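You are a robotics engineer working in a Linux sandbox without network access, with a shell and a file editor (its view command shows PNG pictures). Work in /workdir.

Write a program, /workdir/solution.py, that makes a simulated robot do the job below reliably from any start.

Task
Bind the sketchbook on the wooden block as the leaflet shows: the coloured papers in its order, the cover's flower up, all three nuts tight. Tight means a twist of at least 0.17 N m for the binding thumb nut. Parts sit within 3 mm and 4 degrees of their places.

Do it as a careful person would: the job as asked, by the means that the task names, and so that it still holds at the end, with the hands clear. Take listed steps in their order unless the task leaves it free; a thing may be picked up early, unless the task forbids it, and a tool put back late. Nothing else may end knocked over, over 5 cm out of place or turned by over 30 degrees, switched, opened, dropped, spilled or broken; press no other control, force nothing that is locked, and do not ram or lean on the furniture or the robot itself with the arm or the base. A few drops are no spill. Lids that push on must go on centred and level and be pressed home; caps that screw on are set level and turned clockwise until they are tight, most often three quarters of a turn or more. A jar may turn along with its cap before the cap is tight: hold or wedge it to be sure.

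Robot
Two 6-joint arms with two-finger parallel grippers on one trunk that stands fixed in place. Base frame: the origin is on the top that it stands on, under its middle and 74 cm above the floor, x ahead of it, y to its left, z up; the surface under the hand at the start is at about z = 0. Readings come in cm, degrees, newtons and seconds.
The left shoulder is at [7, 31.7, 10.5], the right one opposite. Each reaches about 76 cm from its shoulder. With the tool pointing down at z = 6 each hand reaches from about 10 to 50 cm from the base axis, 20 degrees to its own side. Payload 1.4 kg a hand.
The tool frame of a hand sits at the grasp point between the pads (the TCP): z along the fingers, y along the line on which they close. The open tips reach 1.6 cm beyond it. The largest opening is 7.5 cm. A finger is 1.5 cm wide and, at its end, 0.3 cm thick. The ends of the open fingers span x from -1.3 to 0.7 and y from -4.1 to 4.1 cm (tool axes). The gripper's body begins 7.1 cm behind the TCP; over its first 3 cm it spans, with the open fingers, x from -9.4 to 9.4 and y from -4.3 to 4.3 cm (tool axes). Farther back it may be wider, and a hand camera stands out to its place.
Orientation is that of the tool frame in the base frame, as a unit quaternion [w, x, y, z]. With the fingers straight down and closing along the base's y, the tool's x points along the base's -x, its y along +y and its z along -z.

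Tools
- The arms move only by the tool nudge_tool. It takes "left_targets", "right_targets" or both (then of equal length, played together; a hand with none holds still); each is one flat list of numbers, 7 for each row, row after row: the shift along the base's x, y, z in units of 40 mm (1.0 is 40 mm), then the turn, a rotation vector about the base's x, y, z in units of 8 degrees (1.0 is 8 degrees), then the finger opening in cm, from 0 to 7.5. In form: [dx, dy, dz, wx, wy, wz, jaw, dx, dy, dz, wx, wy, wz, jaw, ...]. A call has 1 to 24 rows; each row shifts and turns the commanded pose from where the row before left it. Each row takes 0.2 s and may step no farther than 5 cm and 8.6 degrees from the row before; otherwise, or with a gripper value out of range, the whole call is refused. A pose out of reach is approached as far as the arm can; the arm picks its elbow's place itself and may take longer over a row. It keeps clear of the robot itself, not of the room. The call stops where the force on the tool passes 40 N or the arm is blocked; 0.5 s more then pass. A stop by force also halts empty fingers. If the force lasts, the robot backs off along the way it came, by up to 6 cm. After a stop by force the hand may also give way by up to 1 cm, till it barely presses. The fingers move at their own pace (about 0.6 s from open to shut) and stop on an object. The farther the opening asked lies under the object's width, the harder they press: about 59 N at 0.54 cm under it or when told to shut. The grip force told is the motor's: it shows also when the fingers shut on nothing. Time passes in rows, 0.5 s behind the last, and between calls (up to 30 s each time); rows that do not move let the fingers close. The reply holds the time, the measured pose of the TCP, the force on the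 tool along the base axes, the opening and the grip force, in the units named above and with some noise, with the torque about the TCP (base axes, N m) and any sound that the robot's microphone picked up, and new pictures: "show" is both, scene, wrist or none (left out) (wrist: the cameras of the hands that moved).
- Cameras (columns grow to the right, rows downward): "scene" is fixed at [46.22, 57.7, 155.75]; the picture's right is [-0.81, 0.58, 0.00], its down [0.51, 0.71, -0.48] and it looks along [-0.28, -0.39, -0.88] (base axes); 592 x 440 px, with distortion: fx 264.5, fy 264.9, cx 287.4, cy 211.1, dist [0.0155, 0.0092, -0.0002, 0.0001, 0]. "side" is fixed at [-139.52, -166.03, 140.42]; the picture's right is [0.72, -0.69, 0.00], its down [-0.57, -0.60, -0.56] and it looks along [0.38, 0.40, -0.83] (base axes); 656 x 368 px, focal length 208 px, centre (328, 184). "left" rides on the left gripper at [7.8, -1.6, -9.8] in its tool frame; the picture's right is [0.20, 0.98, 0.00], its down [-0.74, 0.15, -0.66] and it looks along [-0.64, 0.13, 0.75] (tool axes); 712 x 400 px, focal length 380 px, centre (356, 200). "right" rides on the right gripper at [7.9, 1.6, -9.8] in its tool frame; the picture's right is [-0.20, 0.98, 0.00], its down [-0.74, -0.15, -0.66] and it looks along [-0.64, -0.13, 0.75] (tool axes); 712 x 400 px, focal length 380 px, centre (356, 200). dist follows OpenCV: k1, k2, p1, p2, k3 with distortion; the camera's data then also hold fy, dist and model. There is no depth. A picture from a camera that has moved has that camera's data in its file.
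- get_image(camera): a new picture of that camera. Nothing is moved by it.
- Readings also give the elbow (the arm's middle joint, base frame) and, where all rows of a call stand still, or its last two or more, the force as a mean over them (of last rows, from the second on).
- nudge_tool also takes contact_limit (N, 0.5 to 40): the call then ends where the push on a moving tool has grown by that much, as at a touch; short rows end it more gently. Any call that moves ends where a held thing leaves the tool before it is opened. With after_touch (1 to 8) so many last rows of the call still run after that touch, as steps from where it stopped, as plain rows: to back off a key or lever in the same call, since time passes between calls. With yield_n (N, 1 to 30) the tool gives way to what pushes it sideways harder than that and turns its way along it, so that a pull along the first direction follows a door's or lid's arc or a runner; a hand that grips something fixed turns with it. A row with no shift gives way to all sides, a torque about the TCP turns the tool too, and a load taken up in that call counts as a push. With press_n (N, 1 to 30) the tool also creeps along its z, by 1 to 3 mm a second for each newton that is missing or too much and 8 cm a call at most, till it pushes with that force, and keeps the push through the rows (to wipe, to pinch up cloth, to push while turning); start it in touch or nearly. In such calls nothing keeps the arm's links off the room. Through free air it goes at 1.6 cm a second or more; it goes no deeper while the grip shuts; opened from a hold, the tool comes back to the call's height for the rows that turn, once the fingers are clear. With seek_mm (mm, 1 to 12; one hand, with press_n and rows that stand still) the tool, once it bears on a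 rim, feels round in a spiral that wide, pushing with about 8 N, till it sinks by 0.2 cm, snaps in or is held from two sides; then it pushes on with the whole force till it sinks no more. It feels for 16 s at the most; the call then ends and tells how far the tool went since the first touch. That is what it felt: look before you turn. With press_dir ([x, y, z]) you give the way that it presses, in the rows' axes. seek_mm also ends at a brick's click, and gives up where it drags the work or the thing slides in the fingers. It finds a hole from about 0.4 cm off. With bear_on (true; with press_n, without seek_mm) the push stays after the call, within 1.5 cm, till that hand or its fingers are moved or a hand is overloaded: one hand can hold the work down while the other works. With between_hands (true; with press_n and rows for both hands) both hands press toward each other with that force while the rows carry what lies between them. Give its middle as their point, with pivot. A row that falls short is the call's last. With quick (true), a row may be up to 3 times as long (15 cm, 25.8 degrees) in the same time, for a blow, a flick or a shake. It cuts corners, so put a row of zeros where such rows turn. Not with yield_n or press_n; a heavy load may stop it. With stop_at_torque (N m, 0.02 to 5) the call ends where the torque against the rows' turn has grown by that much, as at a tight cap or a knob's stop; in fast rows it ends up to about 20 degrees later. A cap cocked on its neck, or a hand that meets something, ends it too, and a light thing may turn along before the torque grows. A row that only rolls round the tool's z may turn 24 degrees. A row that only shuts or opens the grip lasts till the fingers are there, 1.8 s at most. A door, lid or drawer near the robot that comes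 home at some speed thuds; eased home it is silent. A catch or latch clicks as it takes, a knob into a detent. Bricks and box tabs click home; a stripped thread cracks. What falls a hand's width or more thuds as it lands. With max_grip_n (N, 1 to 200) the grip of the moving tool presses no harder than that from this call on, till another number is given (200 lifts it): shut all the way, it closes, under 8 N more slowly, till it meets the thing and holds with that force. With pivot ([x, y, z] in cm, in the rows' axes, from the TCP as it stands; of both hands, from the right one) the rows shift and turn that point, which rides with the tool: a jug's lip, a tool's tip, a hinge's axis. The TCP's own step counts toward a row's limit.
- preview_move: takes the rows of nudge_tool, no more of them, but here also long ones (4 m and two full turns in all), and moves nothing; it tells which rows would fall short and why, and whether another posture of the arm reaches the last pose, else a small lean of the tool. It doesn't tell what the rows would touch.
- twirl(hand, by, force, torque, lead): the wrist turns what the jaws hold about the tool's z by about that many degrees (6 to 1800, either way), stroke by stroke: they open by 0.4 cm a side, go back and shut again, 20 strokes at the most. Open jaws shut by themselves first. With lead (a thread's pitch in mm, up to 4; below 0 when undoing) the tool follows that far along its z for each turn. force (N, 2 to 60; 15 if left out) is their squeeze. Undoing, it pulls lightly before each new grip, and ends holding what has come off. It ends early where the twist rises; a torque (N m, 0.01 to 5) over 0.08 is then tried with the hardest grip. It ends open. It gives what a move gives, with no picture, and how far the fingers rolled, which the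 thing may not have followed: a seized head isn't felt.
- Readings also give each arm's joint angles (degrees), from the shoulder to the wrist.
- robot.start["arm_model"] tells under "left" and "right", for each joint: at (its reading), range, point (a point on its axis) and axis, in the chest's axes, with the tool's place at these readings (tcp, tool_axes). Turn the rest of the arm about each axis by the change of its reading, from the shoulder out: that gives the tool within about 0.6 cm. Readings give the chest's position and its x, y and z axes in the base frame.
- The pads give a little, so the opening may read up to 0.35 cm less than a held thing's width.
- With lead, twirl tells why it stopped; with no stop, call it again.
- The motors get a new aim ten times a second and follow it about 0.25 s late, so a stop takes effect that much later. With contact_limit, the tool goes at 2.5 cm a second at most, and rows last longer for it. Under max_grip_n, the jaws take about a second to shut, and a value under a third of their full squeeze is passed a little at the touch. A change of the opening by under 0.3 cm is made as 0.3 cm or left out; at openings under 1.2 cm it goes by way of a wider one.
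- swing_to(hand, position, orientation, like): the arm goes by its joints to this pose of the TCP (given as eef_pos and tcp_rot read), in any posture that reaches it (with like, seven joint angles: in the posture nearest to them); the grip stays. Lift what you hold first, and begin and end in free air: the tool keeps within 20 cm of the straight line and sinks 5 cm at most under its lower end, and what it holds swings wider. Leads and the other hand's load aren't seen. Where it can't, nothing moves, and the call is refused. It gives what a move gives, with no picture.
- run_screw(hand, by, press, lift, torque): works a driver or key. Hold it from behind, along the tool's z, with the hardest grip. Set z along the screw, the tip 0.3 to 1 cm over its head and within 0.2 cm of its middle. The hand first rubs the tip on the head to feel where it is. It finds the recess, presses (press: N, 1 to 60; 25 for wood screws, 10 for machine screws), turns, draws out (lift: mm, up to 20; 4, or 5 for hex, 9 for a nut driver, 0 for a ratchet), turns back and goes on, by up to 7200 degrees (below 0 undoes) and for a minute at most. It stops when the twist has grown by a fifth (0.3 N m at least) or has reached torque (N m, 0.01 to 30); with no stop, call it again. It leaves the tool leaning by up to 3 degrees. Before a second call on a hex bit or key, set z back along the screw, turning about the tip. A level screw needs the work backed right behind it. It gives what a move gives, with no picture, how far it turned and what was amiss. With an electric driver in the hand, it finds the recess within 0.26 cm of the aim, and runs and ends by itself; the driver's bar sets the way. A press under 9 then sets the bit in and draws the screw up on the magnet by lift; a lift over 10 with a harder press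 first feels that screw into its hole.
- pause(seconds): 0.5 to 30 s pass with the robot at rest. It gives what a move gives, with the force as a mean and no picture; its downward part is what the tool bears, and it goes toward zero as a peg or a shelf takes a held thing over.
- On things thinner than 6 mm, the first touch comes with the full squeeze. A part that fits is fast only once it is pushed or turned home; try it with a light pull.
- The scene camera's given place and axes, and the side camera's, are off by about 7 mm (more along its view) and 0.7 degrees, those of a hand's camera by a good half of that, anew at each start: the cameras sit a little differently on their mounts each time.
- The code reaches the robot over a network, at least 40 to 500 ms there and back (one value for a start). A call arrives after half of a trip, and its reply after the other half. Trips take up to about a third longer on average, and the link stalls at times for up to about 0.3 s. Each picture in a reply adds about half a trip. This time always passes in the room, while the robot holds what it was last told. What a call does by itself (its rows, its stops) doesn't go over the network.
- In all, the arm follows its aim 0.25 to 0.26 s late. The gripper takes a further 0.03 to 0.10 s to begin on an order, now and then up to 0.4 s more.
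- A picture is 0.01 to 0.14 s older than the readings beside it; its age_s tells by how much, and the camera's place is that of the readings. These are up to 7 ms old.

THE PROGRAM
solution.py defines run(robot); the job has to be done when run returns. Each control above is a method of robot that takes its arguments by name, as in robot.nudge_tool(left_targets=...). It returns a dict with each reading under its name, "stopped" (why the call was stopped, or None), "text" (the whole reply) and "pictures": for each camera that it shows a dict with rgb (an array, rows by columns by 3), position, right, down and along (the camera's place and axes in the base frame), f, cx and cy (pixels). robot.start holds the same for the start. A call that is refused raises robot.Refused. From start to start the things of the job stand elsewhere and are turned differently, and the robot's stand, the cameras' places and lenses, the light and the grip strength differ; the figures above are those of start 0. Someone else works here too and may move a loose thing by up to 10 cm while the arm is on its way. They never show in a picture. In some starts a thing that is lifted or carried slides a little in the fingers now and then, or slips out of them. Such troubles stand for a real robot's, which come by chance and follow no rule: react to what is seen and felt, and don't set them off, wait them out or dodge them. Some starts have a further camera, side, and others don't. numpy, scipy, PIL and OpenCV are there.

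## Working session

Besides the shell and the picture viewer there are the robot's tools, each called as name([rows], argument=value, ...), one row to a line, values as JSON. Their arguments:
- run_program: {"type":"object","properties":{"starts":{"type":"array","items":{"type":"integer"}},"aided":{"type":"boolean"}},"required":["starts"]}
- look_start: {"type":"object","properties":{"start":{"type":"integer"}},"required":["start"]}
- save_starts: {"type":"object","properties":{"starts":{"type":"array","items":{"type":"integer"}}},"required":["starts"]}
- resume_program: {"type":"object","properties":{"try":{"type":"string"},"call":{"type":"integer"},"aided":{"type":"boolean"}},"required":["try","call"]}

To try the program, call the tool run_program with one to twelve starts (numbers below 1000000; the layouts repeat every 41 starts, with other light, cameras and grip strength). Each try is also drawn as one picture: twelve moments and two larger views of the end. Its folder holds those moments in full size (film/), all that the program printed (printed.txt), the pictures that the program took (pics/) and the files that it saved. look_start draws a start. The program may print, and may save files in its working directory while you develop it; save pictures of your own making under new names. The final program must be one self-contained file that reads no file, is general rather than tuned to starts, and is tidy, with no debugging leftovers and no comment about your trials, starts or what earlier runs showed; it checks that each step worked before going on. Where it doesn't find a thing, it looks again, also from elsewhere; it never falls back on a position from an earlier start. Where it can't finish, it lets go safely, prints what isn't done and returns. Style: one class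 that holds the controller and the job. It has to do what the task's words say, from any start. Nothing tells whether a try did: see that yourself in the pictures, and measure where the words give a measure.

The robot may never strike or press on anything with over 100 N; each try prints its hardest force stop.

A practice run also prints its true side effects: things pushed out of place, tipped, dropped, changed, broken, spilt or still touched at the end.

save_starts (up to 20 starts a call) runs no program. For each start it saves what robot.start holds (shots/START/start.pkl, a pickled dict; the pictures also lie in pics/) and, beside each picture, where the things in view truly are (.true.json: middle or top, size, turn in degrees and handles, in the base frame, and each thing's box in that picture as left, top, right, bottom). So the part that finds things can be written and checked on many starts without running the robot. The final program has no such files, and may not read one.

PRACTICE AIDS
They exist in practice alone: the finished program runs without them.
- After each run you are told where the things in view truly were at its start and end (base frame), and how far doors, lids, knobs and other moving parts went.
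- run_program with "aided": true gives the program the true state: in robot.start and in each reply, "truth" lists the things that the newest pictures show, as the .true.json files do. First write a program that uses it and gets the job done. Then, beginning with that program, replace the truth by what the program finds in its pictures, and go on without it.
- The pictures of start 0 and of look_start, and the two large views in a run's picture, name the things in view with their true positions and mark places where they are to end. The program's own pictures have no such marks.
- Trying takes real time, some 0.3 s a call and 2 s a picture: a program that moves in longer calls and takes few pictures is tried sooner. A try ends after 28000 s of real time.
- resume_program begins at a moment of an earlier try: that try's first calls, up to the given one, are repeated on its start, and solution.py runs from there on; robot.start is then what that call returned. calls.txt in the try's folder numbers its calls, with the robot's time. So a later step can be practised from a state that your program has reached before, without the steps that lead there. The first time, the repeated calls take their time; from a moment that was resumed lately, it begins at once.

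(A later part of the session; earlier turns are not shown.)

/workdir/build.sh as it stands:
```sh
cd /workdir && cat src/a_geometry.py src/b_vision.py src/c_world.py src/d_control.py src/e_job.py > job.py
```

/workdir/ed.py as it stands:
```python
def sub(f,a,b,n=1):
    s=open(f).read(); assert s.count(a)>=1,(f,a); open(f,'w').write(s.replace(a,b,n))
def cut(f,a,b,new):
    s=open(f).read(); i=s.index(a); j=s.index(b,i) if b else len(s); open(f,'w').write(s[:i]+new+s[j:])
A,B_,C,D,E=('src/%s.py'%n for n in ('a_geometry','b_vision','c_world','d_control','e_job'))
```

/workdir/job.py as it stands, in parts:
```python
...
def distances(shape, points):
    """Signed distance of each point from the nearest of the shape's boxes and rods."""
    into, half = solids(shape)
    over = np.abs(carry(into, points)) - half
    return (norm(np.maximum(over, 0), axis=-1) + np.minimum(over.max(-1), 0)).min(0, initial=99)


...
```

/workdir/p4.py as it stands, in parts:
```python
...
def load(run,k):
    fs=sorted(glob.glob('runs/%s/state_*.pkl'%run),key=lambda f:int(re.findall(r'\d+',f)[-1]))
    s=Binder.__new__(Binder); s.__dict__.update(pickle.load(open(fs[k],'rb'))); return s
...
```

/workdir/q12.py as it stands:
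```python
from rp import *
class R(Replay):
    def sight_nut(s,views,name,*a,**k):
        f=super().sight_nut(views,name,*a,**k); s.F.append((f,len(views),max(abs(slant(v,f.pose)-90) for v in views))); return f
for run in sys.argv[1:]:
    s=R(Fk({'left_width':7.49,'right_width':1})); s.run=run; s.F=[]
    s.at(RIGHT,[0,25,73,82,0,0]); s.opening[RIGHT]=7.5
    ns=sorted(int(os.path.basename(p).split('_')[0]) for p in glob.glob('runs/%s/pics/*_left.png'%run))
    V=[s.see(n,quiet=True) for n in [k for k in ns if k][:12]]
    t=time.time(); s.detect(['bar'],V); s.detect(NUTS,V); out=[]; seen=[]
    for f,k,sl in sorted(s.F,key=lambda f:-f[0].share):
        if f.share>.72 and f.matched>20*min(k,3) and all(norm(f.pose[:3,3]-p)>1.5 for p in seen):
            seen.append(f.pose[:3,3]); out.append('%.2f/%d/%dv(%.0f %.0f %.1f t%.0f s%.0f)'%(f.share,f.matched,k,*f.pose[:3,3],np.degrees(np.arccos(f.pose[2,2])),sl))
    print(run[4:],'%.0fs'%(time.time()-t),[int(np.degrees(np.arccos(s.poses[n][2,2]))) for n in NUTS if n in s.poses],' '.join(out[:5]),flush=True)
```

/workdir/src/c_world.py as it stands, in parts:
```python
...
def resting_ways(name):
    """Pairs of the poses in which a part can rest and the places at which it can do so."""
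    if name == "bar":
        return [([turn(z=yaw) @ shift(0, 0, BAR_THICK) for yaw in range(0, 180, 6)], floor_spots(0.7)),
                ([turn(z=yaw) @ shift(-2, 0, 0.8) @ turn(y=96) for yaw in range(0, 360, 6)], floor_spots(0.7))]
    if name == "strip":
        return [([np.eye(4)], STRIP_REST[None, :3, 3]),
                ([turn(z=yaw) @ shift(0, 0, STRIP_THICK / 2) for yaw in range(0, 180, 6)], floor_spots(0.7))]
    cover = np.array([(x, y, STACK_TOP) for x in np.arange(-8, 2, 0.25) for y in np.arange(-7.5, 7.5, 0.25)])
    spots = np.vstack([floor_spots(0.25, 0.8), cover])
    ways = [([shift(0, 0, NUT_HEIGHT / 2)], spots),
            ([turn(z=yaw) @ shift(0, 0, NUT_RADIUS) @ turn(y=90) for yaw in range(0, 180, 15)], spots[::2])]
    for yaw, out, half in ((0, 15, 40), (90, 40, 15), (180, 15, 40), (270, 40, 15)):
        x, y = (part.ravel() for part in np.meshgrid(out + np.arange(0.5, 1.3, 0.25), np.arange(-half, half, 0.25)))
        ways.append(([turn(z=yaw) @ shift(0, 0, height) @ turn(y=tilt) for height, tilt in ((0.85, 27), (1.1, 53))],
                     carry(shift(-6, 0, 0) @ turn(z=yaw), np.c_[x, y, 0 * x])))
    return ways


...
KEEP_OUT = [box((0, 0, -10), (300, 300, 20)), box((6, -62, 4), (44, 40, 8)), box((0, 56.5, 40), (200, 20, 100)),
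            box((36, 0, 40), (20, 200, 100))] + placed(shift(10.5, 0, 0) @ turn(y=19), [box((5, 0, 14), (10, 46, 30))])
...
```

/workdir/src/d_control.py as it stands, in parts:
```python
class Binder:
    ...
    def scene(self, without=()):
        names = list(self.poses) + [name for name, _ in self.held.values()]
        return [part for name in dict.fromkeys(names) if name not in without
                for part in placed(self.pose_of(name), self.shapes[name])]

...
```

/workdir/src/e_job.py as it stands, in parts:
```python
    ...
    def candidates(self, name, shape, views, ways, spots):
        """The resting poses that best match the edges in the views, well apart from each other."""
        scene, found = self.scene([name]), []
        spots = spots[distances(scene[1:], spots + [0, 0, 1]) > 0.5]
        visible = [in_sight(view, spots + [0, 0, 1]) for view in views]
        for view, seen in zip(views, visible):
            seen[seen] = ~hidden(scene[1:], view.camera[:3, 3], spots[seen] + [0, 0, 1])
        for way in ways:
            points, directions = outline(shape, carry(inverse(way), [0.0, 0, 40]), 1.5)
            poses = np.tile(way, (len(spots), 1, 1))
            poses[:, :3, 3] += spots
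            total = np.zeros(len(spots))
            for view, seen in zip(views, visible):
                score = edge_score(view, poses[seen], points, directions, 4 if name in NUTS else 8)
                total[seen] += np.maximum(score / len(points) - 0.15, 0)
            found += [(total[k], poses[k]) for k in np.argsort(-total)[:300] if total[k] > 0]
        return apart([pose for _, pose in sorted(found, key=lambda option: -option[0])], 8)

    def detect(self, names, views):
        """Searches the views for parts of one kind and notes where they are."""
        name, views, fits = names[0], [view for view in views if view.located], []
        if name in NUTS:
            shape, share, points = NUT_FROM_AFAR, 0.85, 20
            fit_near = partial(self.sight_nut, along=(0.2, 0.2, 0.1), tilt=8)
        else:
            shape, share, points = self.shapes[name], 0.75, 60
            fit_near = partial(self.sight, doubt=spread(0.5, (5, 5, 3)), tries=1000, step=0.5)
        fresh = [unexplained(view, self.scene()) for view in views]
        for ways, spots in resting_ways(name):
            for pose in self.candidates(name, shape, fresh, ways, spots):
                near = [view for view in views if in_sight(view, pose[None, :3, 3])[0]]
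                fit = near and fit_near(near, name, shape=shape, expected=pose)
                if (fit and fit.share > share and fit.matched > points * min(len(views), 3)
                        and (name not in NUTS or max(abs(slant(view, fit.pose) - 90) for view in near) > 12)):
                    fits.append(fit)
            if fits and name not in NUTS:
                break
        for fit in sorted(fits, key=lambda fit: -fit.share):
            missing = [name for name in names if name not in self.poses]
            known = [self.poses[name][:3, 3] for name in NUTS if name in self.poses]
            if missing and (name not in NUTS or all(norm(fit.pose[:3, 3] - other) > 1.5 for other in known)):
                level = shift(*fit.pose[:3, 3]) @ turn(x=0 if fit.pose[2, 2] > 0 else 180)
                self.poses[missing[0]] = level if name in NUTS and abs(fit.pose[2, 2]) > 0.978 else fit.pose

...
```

```bash
cd /workdir && python3 - <<'E'
from ed import *
sub(E,'''        spots = spots[distances(scene[1:], spots + [0, 0, 1]) > 0.5]
''','''        spots = spots[distances(scene[1:], spots + [0, 0, 1]) > 0.5]
        spots = spots[distances(KEEP_OUT[1:], spots + [0, 0, 1]) > 1.8]
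''')
sub(E,"NUT_FROM_AFAR, 0.85, 20","NUT_FROM_AFAR, 0.78, 20")
sub(C,"((0, 15, 40), (90, 40, 15), (180, 15, 40), (270, 40, 15))","((90, 40, 15), (180, 15, 40), (270, 40, 15))")
E
sh build.sh; sed -i 's/f.share>.72/f.share>.66/' q12.py
(OMP_NUM_THREADS=1 python3 q12.py $(ls runs | grep '^031') > o1.txt &  OMP_NUM_THREADS=1 python3 q12.py $(ls runs | grep '^035') > o2.txt; wait); cat o1.txt o2.txt | python3 -c "
import sys,re
for l in sys.stdin:
    h,t=l.split(']',1); p=re.findall(r'\S+\([^)]*\)',t); print(h+']',' '.join(p[2:]))"; python3 - <<'E'
import json,glob
for k in (129,131,145):
    S=set()
    for f in glob.glob('/workdir/shots/%d/pics/*.true.json'%(k%41)):
        d=json.load(open(f)); d=d if isinstance(d,list) else d.get('things',d)
        for t in d:
            if 'nut' in t['name'] or 'binding block' in t['name']: S.add((t['name'][-5:],tuple(t.get('centre',t.get('middle')))))
    print(k,S)
E
```

```text
start128 21s [0, 0, 0] 0.95/321/7v(3 13 1.5 t3 s75) 0.85/84/1v(12 -28 1.2 t83 s0)
start129 20s [29, 0, 0] 0.94/87/5v(-2 36 1.6 t4 s58)
start130 21s [0, 0, 0] 0.95/231/5v(-25 9 0.6 t2 s80)
start131 22s [0, 0, 49] 0.79/254/4v(-22 -15 1.0 t49 s24)
start132 21s [0, 48, 0] 0.94/276/5v(-21 25 1.5 t3 s75)
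start133 21s [0, 0, 0] 0.95/278/5v(-14 24 1.6 t5 s70)
start134 22s [0, 0, 0] 0.96/223/4v(-14 5 1.5 t4 s71)
start135 20s [54, 0, 82] 0.92/162/4v(13 28 1.2 t82 s27) 0.92/344/7v(3 13 1.5 t5 s70) 0.68/99/4v(9 20 1.4 t154 s37)
start136 20s [0, 0, 0] 0.96/161/3v(-11 -28 1.5 t7 s86)
start138 20s [0, 0, 0] 0.92/263/5v(-13 5 1.5 t3 s72)
start139 19s [0, 0, 0] 0.95/270/5v(-13 20 1.5 t5 s88)
start140 17s [0, 0, 23] 0.94/225/4v(-22 13 0.9 t23 s54)
start141 21s [0, 0, 0] 0.97/287/5v(-9 0 1.5 t3 s72)
start142 20s [0, 0, 0] 0.91/163/3v(-22 -12 0.6 t1 s66)
start143 20s [0, 25, 0] 0.97/204/6v(8 6 1.5 t5 s67)
start144 38s [0, 0, 0] 0.96/109/2v(-26 -1 0.5 t2 s69)
start145 20s [0, 0] 
start146 19s [0, 0, 0] 0.99/205/4v(-15 -7 1.5 t4 s64)
start147 20s [0, 0, 54] 0.85/289/5v(-22 8 1.1 t54 s36)
start148 21s [0, 0, 0] 0.91/244/5v(-20 6 1.5 t5 s86)
start149 21s [0, 0, 0] 0.95/251/5v(-18 6 1.4 t5 s88)
start150 22s [0, 0, 0] 0.96/208/4v(-10 -33 1.5 t3 s89)
start151 18s [0, 0, 0] 0.89/235/5v(-4 13 1.5 t5 s79)
start152 20s [0, 0, 0] 0.93/365/8v(0 12 1.5 t3 s75)
129 {('b nut', (19.1, 39.4, 0.8)), ('b nut', (21.2, 3.4, 1.5)), ('block', (41.0, 34.0, 3.4))}
131 {('b nut', (34.2, 48.0, 1.5)), ('b nut', (32.2, 40.3, 1.5)), ('block', (41.0, 34.0, 3.4))}
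145 {('b nut', (28.0, 30.5, 1.5)), ('block', (41.0, 34.0, 3.4))}
```

```bash
cd /workdir && ls && wc -l src/*.py job.py solution.py && md5sum solution.py job.py && ls runs | tail -5
```

```text
__pycache__
aik.py
armv.py
bar.txt
build.sh
c1.py
cal7.pkl
cams5.pkl
dev.py
devrun.py
devtools.py
e1.py
e2.py
e3.py
e4.py
e5.py
e6.py
e7.py
e8.py
e9.py
ed.py
f1.py
f2.py
f3.py
f4.py
f5.py
f6.py
f7.py
feas.py
feas2.py
finger.pkl
fitdim.py
full_stub.py
g1.py
g10.py
g11.py
g12.py
g2.py
g3.py
g4.py
g5.py
g6.py
g7.py
g8.py
g9.py
h0.py
h1.py
h10.py
h11.py
h2.py
h2b.py
h3.py
h3a.txt
h3b.txt
h4.py
h5.py
h6.py
h7.py
h8.py
h9.py
h9b.py
job.py
k1.py
k2.py
k3.py
k4.py
k5.py
k6.py
k7.py
kin.py
layouts.pkl
lg.py
m.png
m1.png
m1.py
m10.py
m11.py
m2.png
m2.py
m3.py
m4.py
m5.py
m6.py
m7.py
m8.py
m9.py
mont.py
moved.py
n1.png
n1.py
n2.py
n3.py
o0.txt
o1.txt
o2.txt
oldjob.py
p1.png
p1.py
p10.py
p2.py
p3.py
p4.py
p5.py
p6.py
p7.py
p8.py
p9.py
pics
pm.py
probe_rows.pkl
q1.py
q10.py
q11.pkl
q11.py
q12.py
q2.py
q3.py
q4.py
q5.py
q6.py
q7.pkl
q7.py
q8.py
q9.py
rp.py
rp_035_start146.pkl
rp_035_start147.pkl
rp_035_start149.pkl
runs
s1.py
shots
solution.py
src
src_v1
src_v2
src_v3
src_v4
src_v5
src_v6
src_v7
src_v8
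src_v8b
src_v9
st1.py
start0
summ.py
summ2.py
summ3.py
t.png
t1.py
t2.py
t3.py
t4.py
t5.py
t6.py
t7.py
t8.py
t9.py
tints.pkl
top.log
vis.py
zoom.py
   142 src/a_geometry.py
   310 src/b_vision.py
   288 src/c_world.py
   397 src/d_control.py
   856 src/e_job.py
  1993 job.py
  1960 solution.py
  5946 total
341891b32d4d08ecff2c55d818c9d0e5  solution.py
b8324fb5df8a2f0d471abe9e4ed83ffa  job.py
035_start148
035_start149
035_start150
035_start151
035_start152
```

```bash
cd /workdir && cat src/c_world.py
```

```text
# The hands, in their tool frames.

FINGER_EDGES = np.array([[[0.60, 0.25, 1.50], [0.58, 0.64, -0.60]], [[0.60, 0.69, -1.12], [0.60, 1.78, -3.72]],
                         [[-0.65, -0.04, 1.39], [-4.65, 0.19, -3.02]], [[0.46, 0.01, 1.57], [0.51, 0.20, 1.61]]])
FINGER_SECTIONS = np.array([[1.6, -0.65, 0.62, 0.25], [-0.8, -2.6, 0.62, 0.68], [-4.8, -6.4, 0.7, 2.3],
                            [-6.5, -9.0, 1.1, 2.5]])  # z, x from, x to, thickness
FINGERTIP = 1.6
WIDEST = 7.5


def finger_edges(opening):
    return [stroke(*((edge + [0, opening / 2, 0]) * [1, side, 1])) for side in (-1, 1) for edge in FINGER_EDGES]


def hand_hulls(opening):
    """Convex pieces that together cover the hand in its own camera."""
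    hulls = [np.array([(x, y, z) for x in (-3, 1.1) for y in (-4.6, 4.6) for z in (-6.3, -8)])]
    for side in (-1, 1):
        for pair in zip(FINGER_SECTIONS, FINGER_SECTIONS[1:]):
            hulls.append(np.array([(x, side * (opening / 2 + y), z)
                                   for z, back, front, thick in pair for x in (back, front) for y in (0, thick)]))
    return hulls


def hand_balls(hand, opening):
    """Balls (centre, radius) that stand for the hand in clearance checks."""
    balls = [(*MOUNT[hand][:3, 3] * t + [0, 0, -10.6 + 9.79 * t], radius)
             for t, radius in ((0.3, 1), (0.5, 1), (0.7, 1), (1, 2))]
    balls += [(x, y, -8.7, 1.7) for x in (-7.8, -5.4, -3, -0.6) for y in (-2.8, 0, 2.8)]
    balls += [(-4.41, 0, -12, 3.2), (-4.41, 0, -16, 4)]
    for z in (1.45, 0.7, 0, -0.8, -1.7, -2.7, -3.8, -5, -6.2):
        back, front, thick = (np.interp(-z, -FINGER_SECTIONS[:, 0], FINGER_SECTIONS[:, k]) for k in (1, 2, 3))
        for x in np.linspace(back + thick / 2, front - thick / 2, int((front - back) / 1.5) + 2):
            balls += [(x, side * (opening + thick) / 2, z, thick / 2) for side in (-1, 1)]
    return np.array(balls)


def shape_balls(shape):
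    balls = []
    for kind, pose, size in shape:
        if kind in ("box", "rod"):
            grid = np.meshgrid(*[np.linspace(-half, half, int(half) + 1) if half >= 1 else [0] for half in size])
            balls += [(*point, max(size.min(), 0.3)) for point in carry(pose, np.stack(grid, -1).reshape(-1, 3))]
    return np.array(balls)


# Balls (link, centre, radius) that stand for an arm, its fixed base, and the camera mast in the base frame.
FOOT_BALLS = ([(0, (-0.3, 0, z), 5.25) for z in (-8.5, -6, -3.5, -1, 1.5)]
              + [(1, (0, 0, 0), 4.5), (1, (0, 0, 3.3), 3.9)])
UPPER_BALLS = [(1, (0, 0, z), 3.6) for z in np.linspace(6.6, 26.4, 7)]
ARM_BALLS = (FOOT_BALLS + UPPER_BALLS + [(2, (-4, 0, 2), 7)] + [(2, (-6, 0, z), 4) for z in (8, 12, 16, 20)]
             + [(3, (0, 0, z), 3.8) for z in (0, 4)] + [(3, (-7.3, 0, 7.4), 4.2)])
ARM_BASE = [box((0, 0, -7.4), (7.2, 19.4, 6.2))]
MAST = [box((0, 0, 50), (5, 5, 100)), box((0, 0, 3), (13, 13, 6))]


# The binding kit. Holes and posts lie along y. A part's origin is its middle; the bar's is on top of its plate.

BOARD_TOP, BLOCK_TOP = 0.9, 5.9
PITCH = 5.2
POSTS = (0, PITCH, -PITCH)
HOLE_RADIUS = 0.35
GROOVE_X = 2.7
BAR_THICK, POST_TOP = 0.4, 4.7
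SHEET_WIDTH, SHEET_LENGTH, SHEET_HOLES = 11.8, 14.8, 4.8
STRIP_THICK = 0.5
NUTS = ("nut 1", "nut 2", "nut 3")
NUT_RADIUS, NUT_HEIGHT = 1.2, 1.2
RACK_Y = 25.5
STRIP_REST = shift(-15.5, -27, 2.15)
# The covers and papers in the leaflet's order, each with its tint against the mean of all eight.
TINTS = {"back cover": (-0.22, -0.20, -0.07), "white paper": (0.00, 0.07, 0.14), "yellow paper": (0.30, 0.24, -0.41),
         "pink paper": (0.14, -0.13, 0.13), "blue paper": (-0.18, 0.08, 0.40), "green paper": (-0.21, 0.18, -0.15),
         "brown paper": (0.15, -0.10, -0.31), "front cover": (0.04, -0.14, 0.28)}
ORDER = tuple(TINTS)
# The racks' slots as (x, side of the board); the first and the last are the narrow ones for the covers.
SLOTS = ((-3.2, -1), (-7.2, -1), (0.8, -1), (4.8, -1), (-3.2, 1), (0.8, 1), (4.8, 1), (-7.2, 1))


def thickness(sheet):
    return 0.3 if "cover" in sheet else 0.5


STACK_TOP = BLOCK_TOP + sum(map(thickness, ORDER))


def slot_pose(x, side):
    """A sheet upright in the rack, holes down."""
    return axes((0, 0, -1), (0, -side, 0), (-side, 0, 0), (x, side * RACK_Y, BOARD_TOP + SHEET_WIDTH / 2))


def sheet_shape(thick):
    return [box((0, 0, 0), (SHEET_WIDTH, SHEET_LENGTH, thick))]


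def holes(x, thick):
    return [ring((x, y, thick / 2), HOLE_RADIUS) for y in POSTS]


def sheet_points(step):
    x, y = np.meshgrid(np.arange(-5, 5.1, step), np.arange(-6, 6.1, step))
    return np.c_[x.ravel(), y.ravel(), 0 * x.ravel()]


def tint(colours):
    """The mean logarithm of red, green and blue, with most of the brightness taken out."""
    logs = np.log(colours + 10)
    return logs.mean(0) - 0.7 * logs.mean()


def right_way_round(view, name, pose):
    """A seen sheet's pose, turned so that its holes are on the +x side and the cover's flower is on the +z face."""
    def colours(pose, spots):
        face = np.sign(carry(inverse(pose), view.camera[:3, 3])[2]) * thickness(name) / 2
        return lookup(view.image, project(view, carry(pose, np.array(spots) + [0, 0, face])))

    def holed(pose):
        patches = colours(pose, [sheet_points(1) / 10 + [SHEET_HOLES, y, 0] for y in POSTS])
        plain = np.median(patches, 1, keepdims=True)
        return np.median(np.percentile(norm(patches - plain, axis=2) / (norm(plain, axis=2) + 30), 85, axis=1))

    pose = max((pose, pose @ turn(z=180)), key=holed)
    if name != "front cover":
        return pose
    label = np.median(colours(pose, [sheet_points(1) / 2])[..., 1])
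    margin = np.median(colours(pose, [[(x, y, 0) for x in range(-5, 5) for y in (-6.5, 6.5)]])[..., 1])
    facing = carry(inverse(pose), view.camera[:3, 3])[2] > 0
    return pose if facing == (label > 2 * margin + 5) else pose @ turn(x=180)


def board_shape():
    shape = [box((-6, 0, BOARD_TOP / 2), (30, 80, BOARD_TOP))]
    for side in (-1, 1):
        shape += [box((-4.85, side * 6.8, 1.4), (0.6, 2.8, 1)), box((0, side * 9.5, 1.4), (3.2, 0.9, 1)),
                  box((-15.5, -27 + side * 2.75, 1.4), (5, 1, 1))]
        faces = sorted(x + a * (thickness(name) / 2 + 0.1)
                       for name, (x, rack) in zip(ORDER, SLOTS) if rack == side for a in (-1, 1))
        ends = np.reshape([faces[0] - 1.25, *faces, faces[-1] + 1.25], (-1, 2))
        shape += [box(((a + b) / 2, side * RACK_Y + y, 2.4), (b - a, 1.5, 3)) for a, b in ends for y in (-2.7, 2.7)]
    return shape


GROOVE_CORNERS = [np.array([GROOVE_X + a * 0.88, b * 7.08, BLOCK_TOP]) for a, b in ((1, 1), (1, -1), (-1, -1), (-1, 1))]
BLOCK = [box((0, 0, 3.4), (9, 18, 5))] + [stroke(GROOVE_CORNERS[k - 1], GROOVE_CORNERS[k]) for k in range(4)]
TIPS = [ring((0, y, POST_TOP), 0.22) for y in POSTS]
BAR = [box((0, 0, -0.16), (1.58, 13.92, 0.32))] + [rod((0, y, 2.275), 0.3, 4.55) for y in POSTS] + TIPS
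STRIP = [box((0, 0, 0), (2.2, SHEET_LENGTH, STRIP_THICK))] + holes(0, STRIP_THICK)
COLLAR = [hub((0, 0, -0.44), 0.68, 0.28), hub((0, 0, -NUT_HEIGHT / 2), 0.32, 0)]
NUT = [rod((0, 0, 0.14), NUT_RADIUS, 0.72), ring((0, 0, NUT_HEIGHT / 2), 0.32)] + COLLAR
NUT_FROM_AFAR = [rod((0, 0, 0.16), 1.15, 0.88), ring((0, 0, NUT_HEIGHT / 2), 0.3)] + COLLAR
SEAT = shift(GROOVE_X, 0, BLOCK_TOP - 0.02)
FINISHED = [box((GROOVE_X - SHEET_HOLES, 0, 8), (SHEET_WIDTH + 2, SHEET_LENGTH + 2, 4.5))] + placed(SEAT, BAR)


# Where loose parts may lie.

def floor_spots(step, apart_from_board=0):
    """A grid of places on the board and on the table round it."""
    x, y = (part.ravel() for part in np.meshgrid(np.arange(-32, 13, step), np.arange(-45, 48, step)))
    outside = np.maximum(np.abs(x + 6) - 15, np.abs(y) - 40)
    return np.c_[x, y, BOARD_TOP * (outside <= 0)][(outside <= 0) | (outside > apart_from_board)]


def fallen_sheets(place, random, count=300000):
    """Poses in which a sheet may lie or lean round the place of its fall; many have only tipped over in the rack."""
    poses, tipped = any_turns(count, random), count // 6
    poses[:, :2, 3] = random.normal(place[:2], 7, (count, 2))
    poses[:tipped] = (motion(random.normal(np.r_[place, 0, 0, 0], spread((6, 3, 0), 6), (tipped, 6)))
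                      @ motion(random.uniform(0, np.pi, (tipped, 1)) * [0, 0, 0, 0, 1, 0]))
    poses[:, 2, 3] = np.abs(poses[:, 2, :2]) @ [SHEET_WIDTH / 2, SHEET_LENGTH / 2] + random.uniform(0, 4.5, count)
    poses[::8, 2, 3] += random.uniform(0, 9, len(poses[::8]))
    return poses


def resting_ways(name):
    """Pairs of the poses in which a part can rest and the places at which it can do so."""
    if name == "bar":
        return [([turn(z=yaw) @ shift(0, 0, BAR_THICK) for yaw in range(0, 180, 6)], floor_spots(0.7)),
                ([turn(z=yaw) @ shift(-2, 0, 0.8) @ turn(y=96) for yaw in range(0, 360, 6)], floor_spots(0.7))]
    if name == "strip":
        return [([np.eye(4)], STRIP_REST[None, :3, 3]),
                ([turn(z=yaw) @ shift(0, 0, STRIP_THICK / 2) for yaw in range(0, 180, 6)], floor_spots(0.7))]
    cover = np.array([(x, y, STACK_TOP) for x in np.arange(-8, 2, 0.25) for y in np.arange(-7.5, 7.5, 0.25)])
    spots = np.vstack([floor_spots(0.25, 0.8), cover])
    ways = [([shift(0, 0, NUT_HEIGHT / 2)], spots),
            ([turn(z=yaw) @ shift(0, 0, NUT_RADIUS) @ turn(y=90) for yaw in range(0, 180, 15)], spots[::2])]
    for yaw, out, half in ((90, 40, 15), (180, 15, 40), (270, 40, 15)):
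        x, y = (part.ravel() for part in np.meshgrid(out + np.arange(0.5, 1.3, 0.25), np.arange(-half, half, 0.25)))
        ways.append(([turn(z=yaw) @ shift(0, 0, height) @ turn(y=tilt) for height, tilt in ((0.85, 27), (1.1, 53))],
                     carry(shift(-6, 0, 0) @ turn(z=yaw), np.c_[x, y, 0 * x])))
    return ways


# The table, the cloth beside the board, the walls to the left and behind, and the leaflet's stand.
KEEP_OUT = [box((0, 0, -10), (300, 300, 20)), box((6, -62, 4), (44, 40, 8)), box((0, 56.5, 40), (200, 20, 100)),
            box((36, 0, 40), (20, 200, 100))] + placed(shift(10.5, 0, 0) @ turn(y=19), [box((5, 0, 14), (10, 46, 30))])
GROUND = [KEEP_OUT[0], board_shape()[0]]


# Postures and grasps.

SURVEY = {LEFT: ([20, 0, 82, 85, -40, -90], [45, 0, 82, 85, -40, -90], [70, 0, 82, 85, -40, -90],
                 [100, 20, 70, 85, -50, -85], [90, -20, 110, 80, -35, -65], [80, -5, 80, 85, -20, -65],
                 [-5, 0, 82, 85, -40, -90], [-30, 10, 70, 80, -20, -95], [-30, -20, 102, 80, 0, -30],
                 [-20, -20, 102, 85, 40, 90], [15, 10, 72, 85, 40, 90], [30, -20, 102, 75, 0, 30]),
          RIGHT: ([60, 25, 50, 85, 40, 90], [45, 15, 67, 85, 40, 90], [60, 20, 62, 70, 0, 0],
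                  [70, 20, 62, 85, -40, -90], [76, 38, 74, 2, -50, 105])}
PARKED = {LEFT: [60, -15, 92, 75, 0, 0], RIGHT: [5, -25, 120, 15, 0, 90]}
APPROACH = 5.5
SHEET_OPENING = 2.6
WATCH = shift(1, 0, 38) @ turn(z=232) @ turn(x=172) @ turn(y=-15)


def edge_pinch(x, y, angle, flip=0):
    """A grasp of a sheet with the fingers along its faces."""
    return shift(x, y, 0) @ turn(z=angle) @ axes((0, 1, 0), (0, 0, 1), (1, 0, 0)) @ turn(z=flip)


def edge_pinches():
    """(cost, grasp, how deep its TCP lies in the sheet) all round a sheet."""
    pinches, balls = [], hand_balls(LEFT, SHEET_OPENING)
    for side, (out, across) in zip((0, 90, 180, 270), 2 * [(SHEET_WIDTH, SHEET_LENGTH), (SHEET_LENGTH, SHEET_WIDTH)]):
        for along, slant, depth, flip in product(np.linspace(0.4 - across / 2, across / 2 - 0.4, 9), range(-45, 46, 15),
                                                 (1.3, 0.5, -0.2, -0.65), (0, 180)):
            grasp = turn(z=side) @ edge_pinch(-out / 2, along, slant, flip) @ shift(0, 0, depth)
            if (abs(along + (depth + 1) * np.sin(slant * DEG)) < across / 2 - 0.8
                    and (distances(sheet_shape(0.5), carry(grasp, balls[:, :3])) - balls[:, 3]).min() > 0.6):
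                pinches.append((abs(slant) / 90 + (1.3 - depth) / 2, grasp, depth))
    return pinches


def scoop(pose, grasp, depth, pitch, leeway):
    """For a hand that points down more steeply than a sheet lies: the grasp that puts its lower finger under the
    edge, and the sheet's pose once that edge is raised until the sheet lies along the fingers."""
    up = np.sign((pose @ grasp)[2, 1]) * np.sign(pitch)
    entry = grasp @ shift(0, 0, -depth) @ turn(x=up * pitch) @ shift(0, up * leeway, depth)
    far = np.sign(grasp[:3, 2].round(2)) * [SHEET_WIDTH / 2, SHEET_LENGTH / 2, 0]
    return entry, about(far, np.r_[0, 0, 0, up * pitch * DEG * grasp[:3, 0]])


def off_sheet(grasp):
    """The open hand's pose after it has left the sheet over the nearest edge."""
    x, y = grasp[:2, 3]
    return (shift(0, 5 * np.sign(y), 0) if abs(y) > SHEET_LENGTH / 2 - 2.5 else shift(5 * np.sign(x), 0, 0)) @ grasp


SHEET_GRASP = {LEFT: edge_pinch(-4.3, 5.8, -35), RIGHT: edge_pinch(-4.5, -6.3, 22)}
EDGE_PINCHES = edge_pinches()
HANDOVER = shift(5, -22, 27) @ turn(z=12) @ turn(y=10) @ turn(x=-5)
MEETINGS = any_turns(12000, np.random.default_rng(0))
MEETINGS[:, :3, 3] = np.random.default_rng(1).uniform((-10, -42, 24), (8, -18, 42), (len(MEETINGS), 3))


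def pinch(height, lean, yaw=0, along=0):
    """A grasp from above with the fingertips at this height in the part, leaning about their closing line."""
    return shift(0, along, height) @ turn(z=yaw) @ DOWN @ turn(y=-lean) @ shift(0, 0, -FINGERTIP)


NUT_GRASP = pinch(-0.3, 14)
NUT_SEAT = STACK_TOP + STRIP_THICK + NUT_HEIGHT / 2
NUT_START, STROKE_START, STROKE_END = 40, 80, -60
NUT_OPENING, FORK_OPENING = 3.4, 0.7
SPARE_PLACES = [(x, y) for x in (-17, -14) for y in range(-9, 25, 3)]

# Per loose part: jaw opening, width and force of the grip, half its width and the depth of its underside, the turns
# that leave it the same, how far it may lean when put down, and (cost, grasp) for fitting it and for only moving it.
LOOSE = {
    "bar": SimpleNamespace(
        opening=2.6, width=0.6, force=200, half=0.8, under=BAR_THICK, turns=(0, 180), leans=(0, -6, 6, -12, 12),
        fitting=[(abs(yaw) / 40 + abs(lean - 5) / 20, pinch(1.8, lean, yaw))
                 for yaw in range(-60, 61, 20) for lean in range(-15, 36, 10)],
        moving=[(abs(lean) / 40 + back, pinch(0.9, lean) @ shift(0, 0, -back))
                for lean in range(-60, 61, 5) for back in (0, 0.15, 0.3)]),
    "strip": SimpleNamespace(
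        opening=3.8, width=2.2, force=200, half=1.1, under=STRIP_THICK / 2, turns=(0, 180), leans=(0,), moving=[],
        fitting=[(abs(lean - 10) / 20 + 9 * (height + 0.15), pinch(height, lean, -90 * side, -1.3 * side))
                 for side in (-1, 1) for lean in (-10, 0, 10, 20) for height in (-0.15, -0.05)]),
    "nut": SimpleNamespace(
        opening=4.0, width=2.4, force=25, half=NUT_RADIUS, under=NUT_HEIGHT / 2, turns=range(-180, 180, 10),
        leans=[side * lean for lean in (0, 10, 20, 30, 45, 90, 100, 165, 180) for side in (-1, 1)],
        fitting=[(abs(lean - 14) / 8, pinch(-0.3, lean)) for lean in (0, 7, 14, 21)],
        moving=[(abs(lean) / 20 + 3 * back + abs(side) / 5, turn(x=side) @ pinch(-0.3, lean) @ shift(0, 0, -back))
                for lean in range(-60, 61, 10) for back in (0, 0.25, 0.5) for side in range(-20, 21, 10)]
        + [(4 + max(42 - abs(lean), 0) / 5 + 3 * back, turn(x=180) @ pinch(-0.3, lean) @ shift(0, 0, -back))
           for lean in range(-42, 43, 7) for back in (0.25, 0.5)])}
LOOSE.update({name: LOOSE["nut"] for name in NUTS})
```

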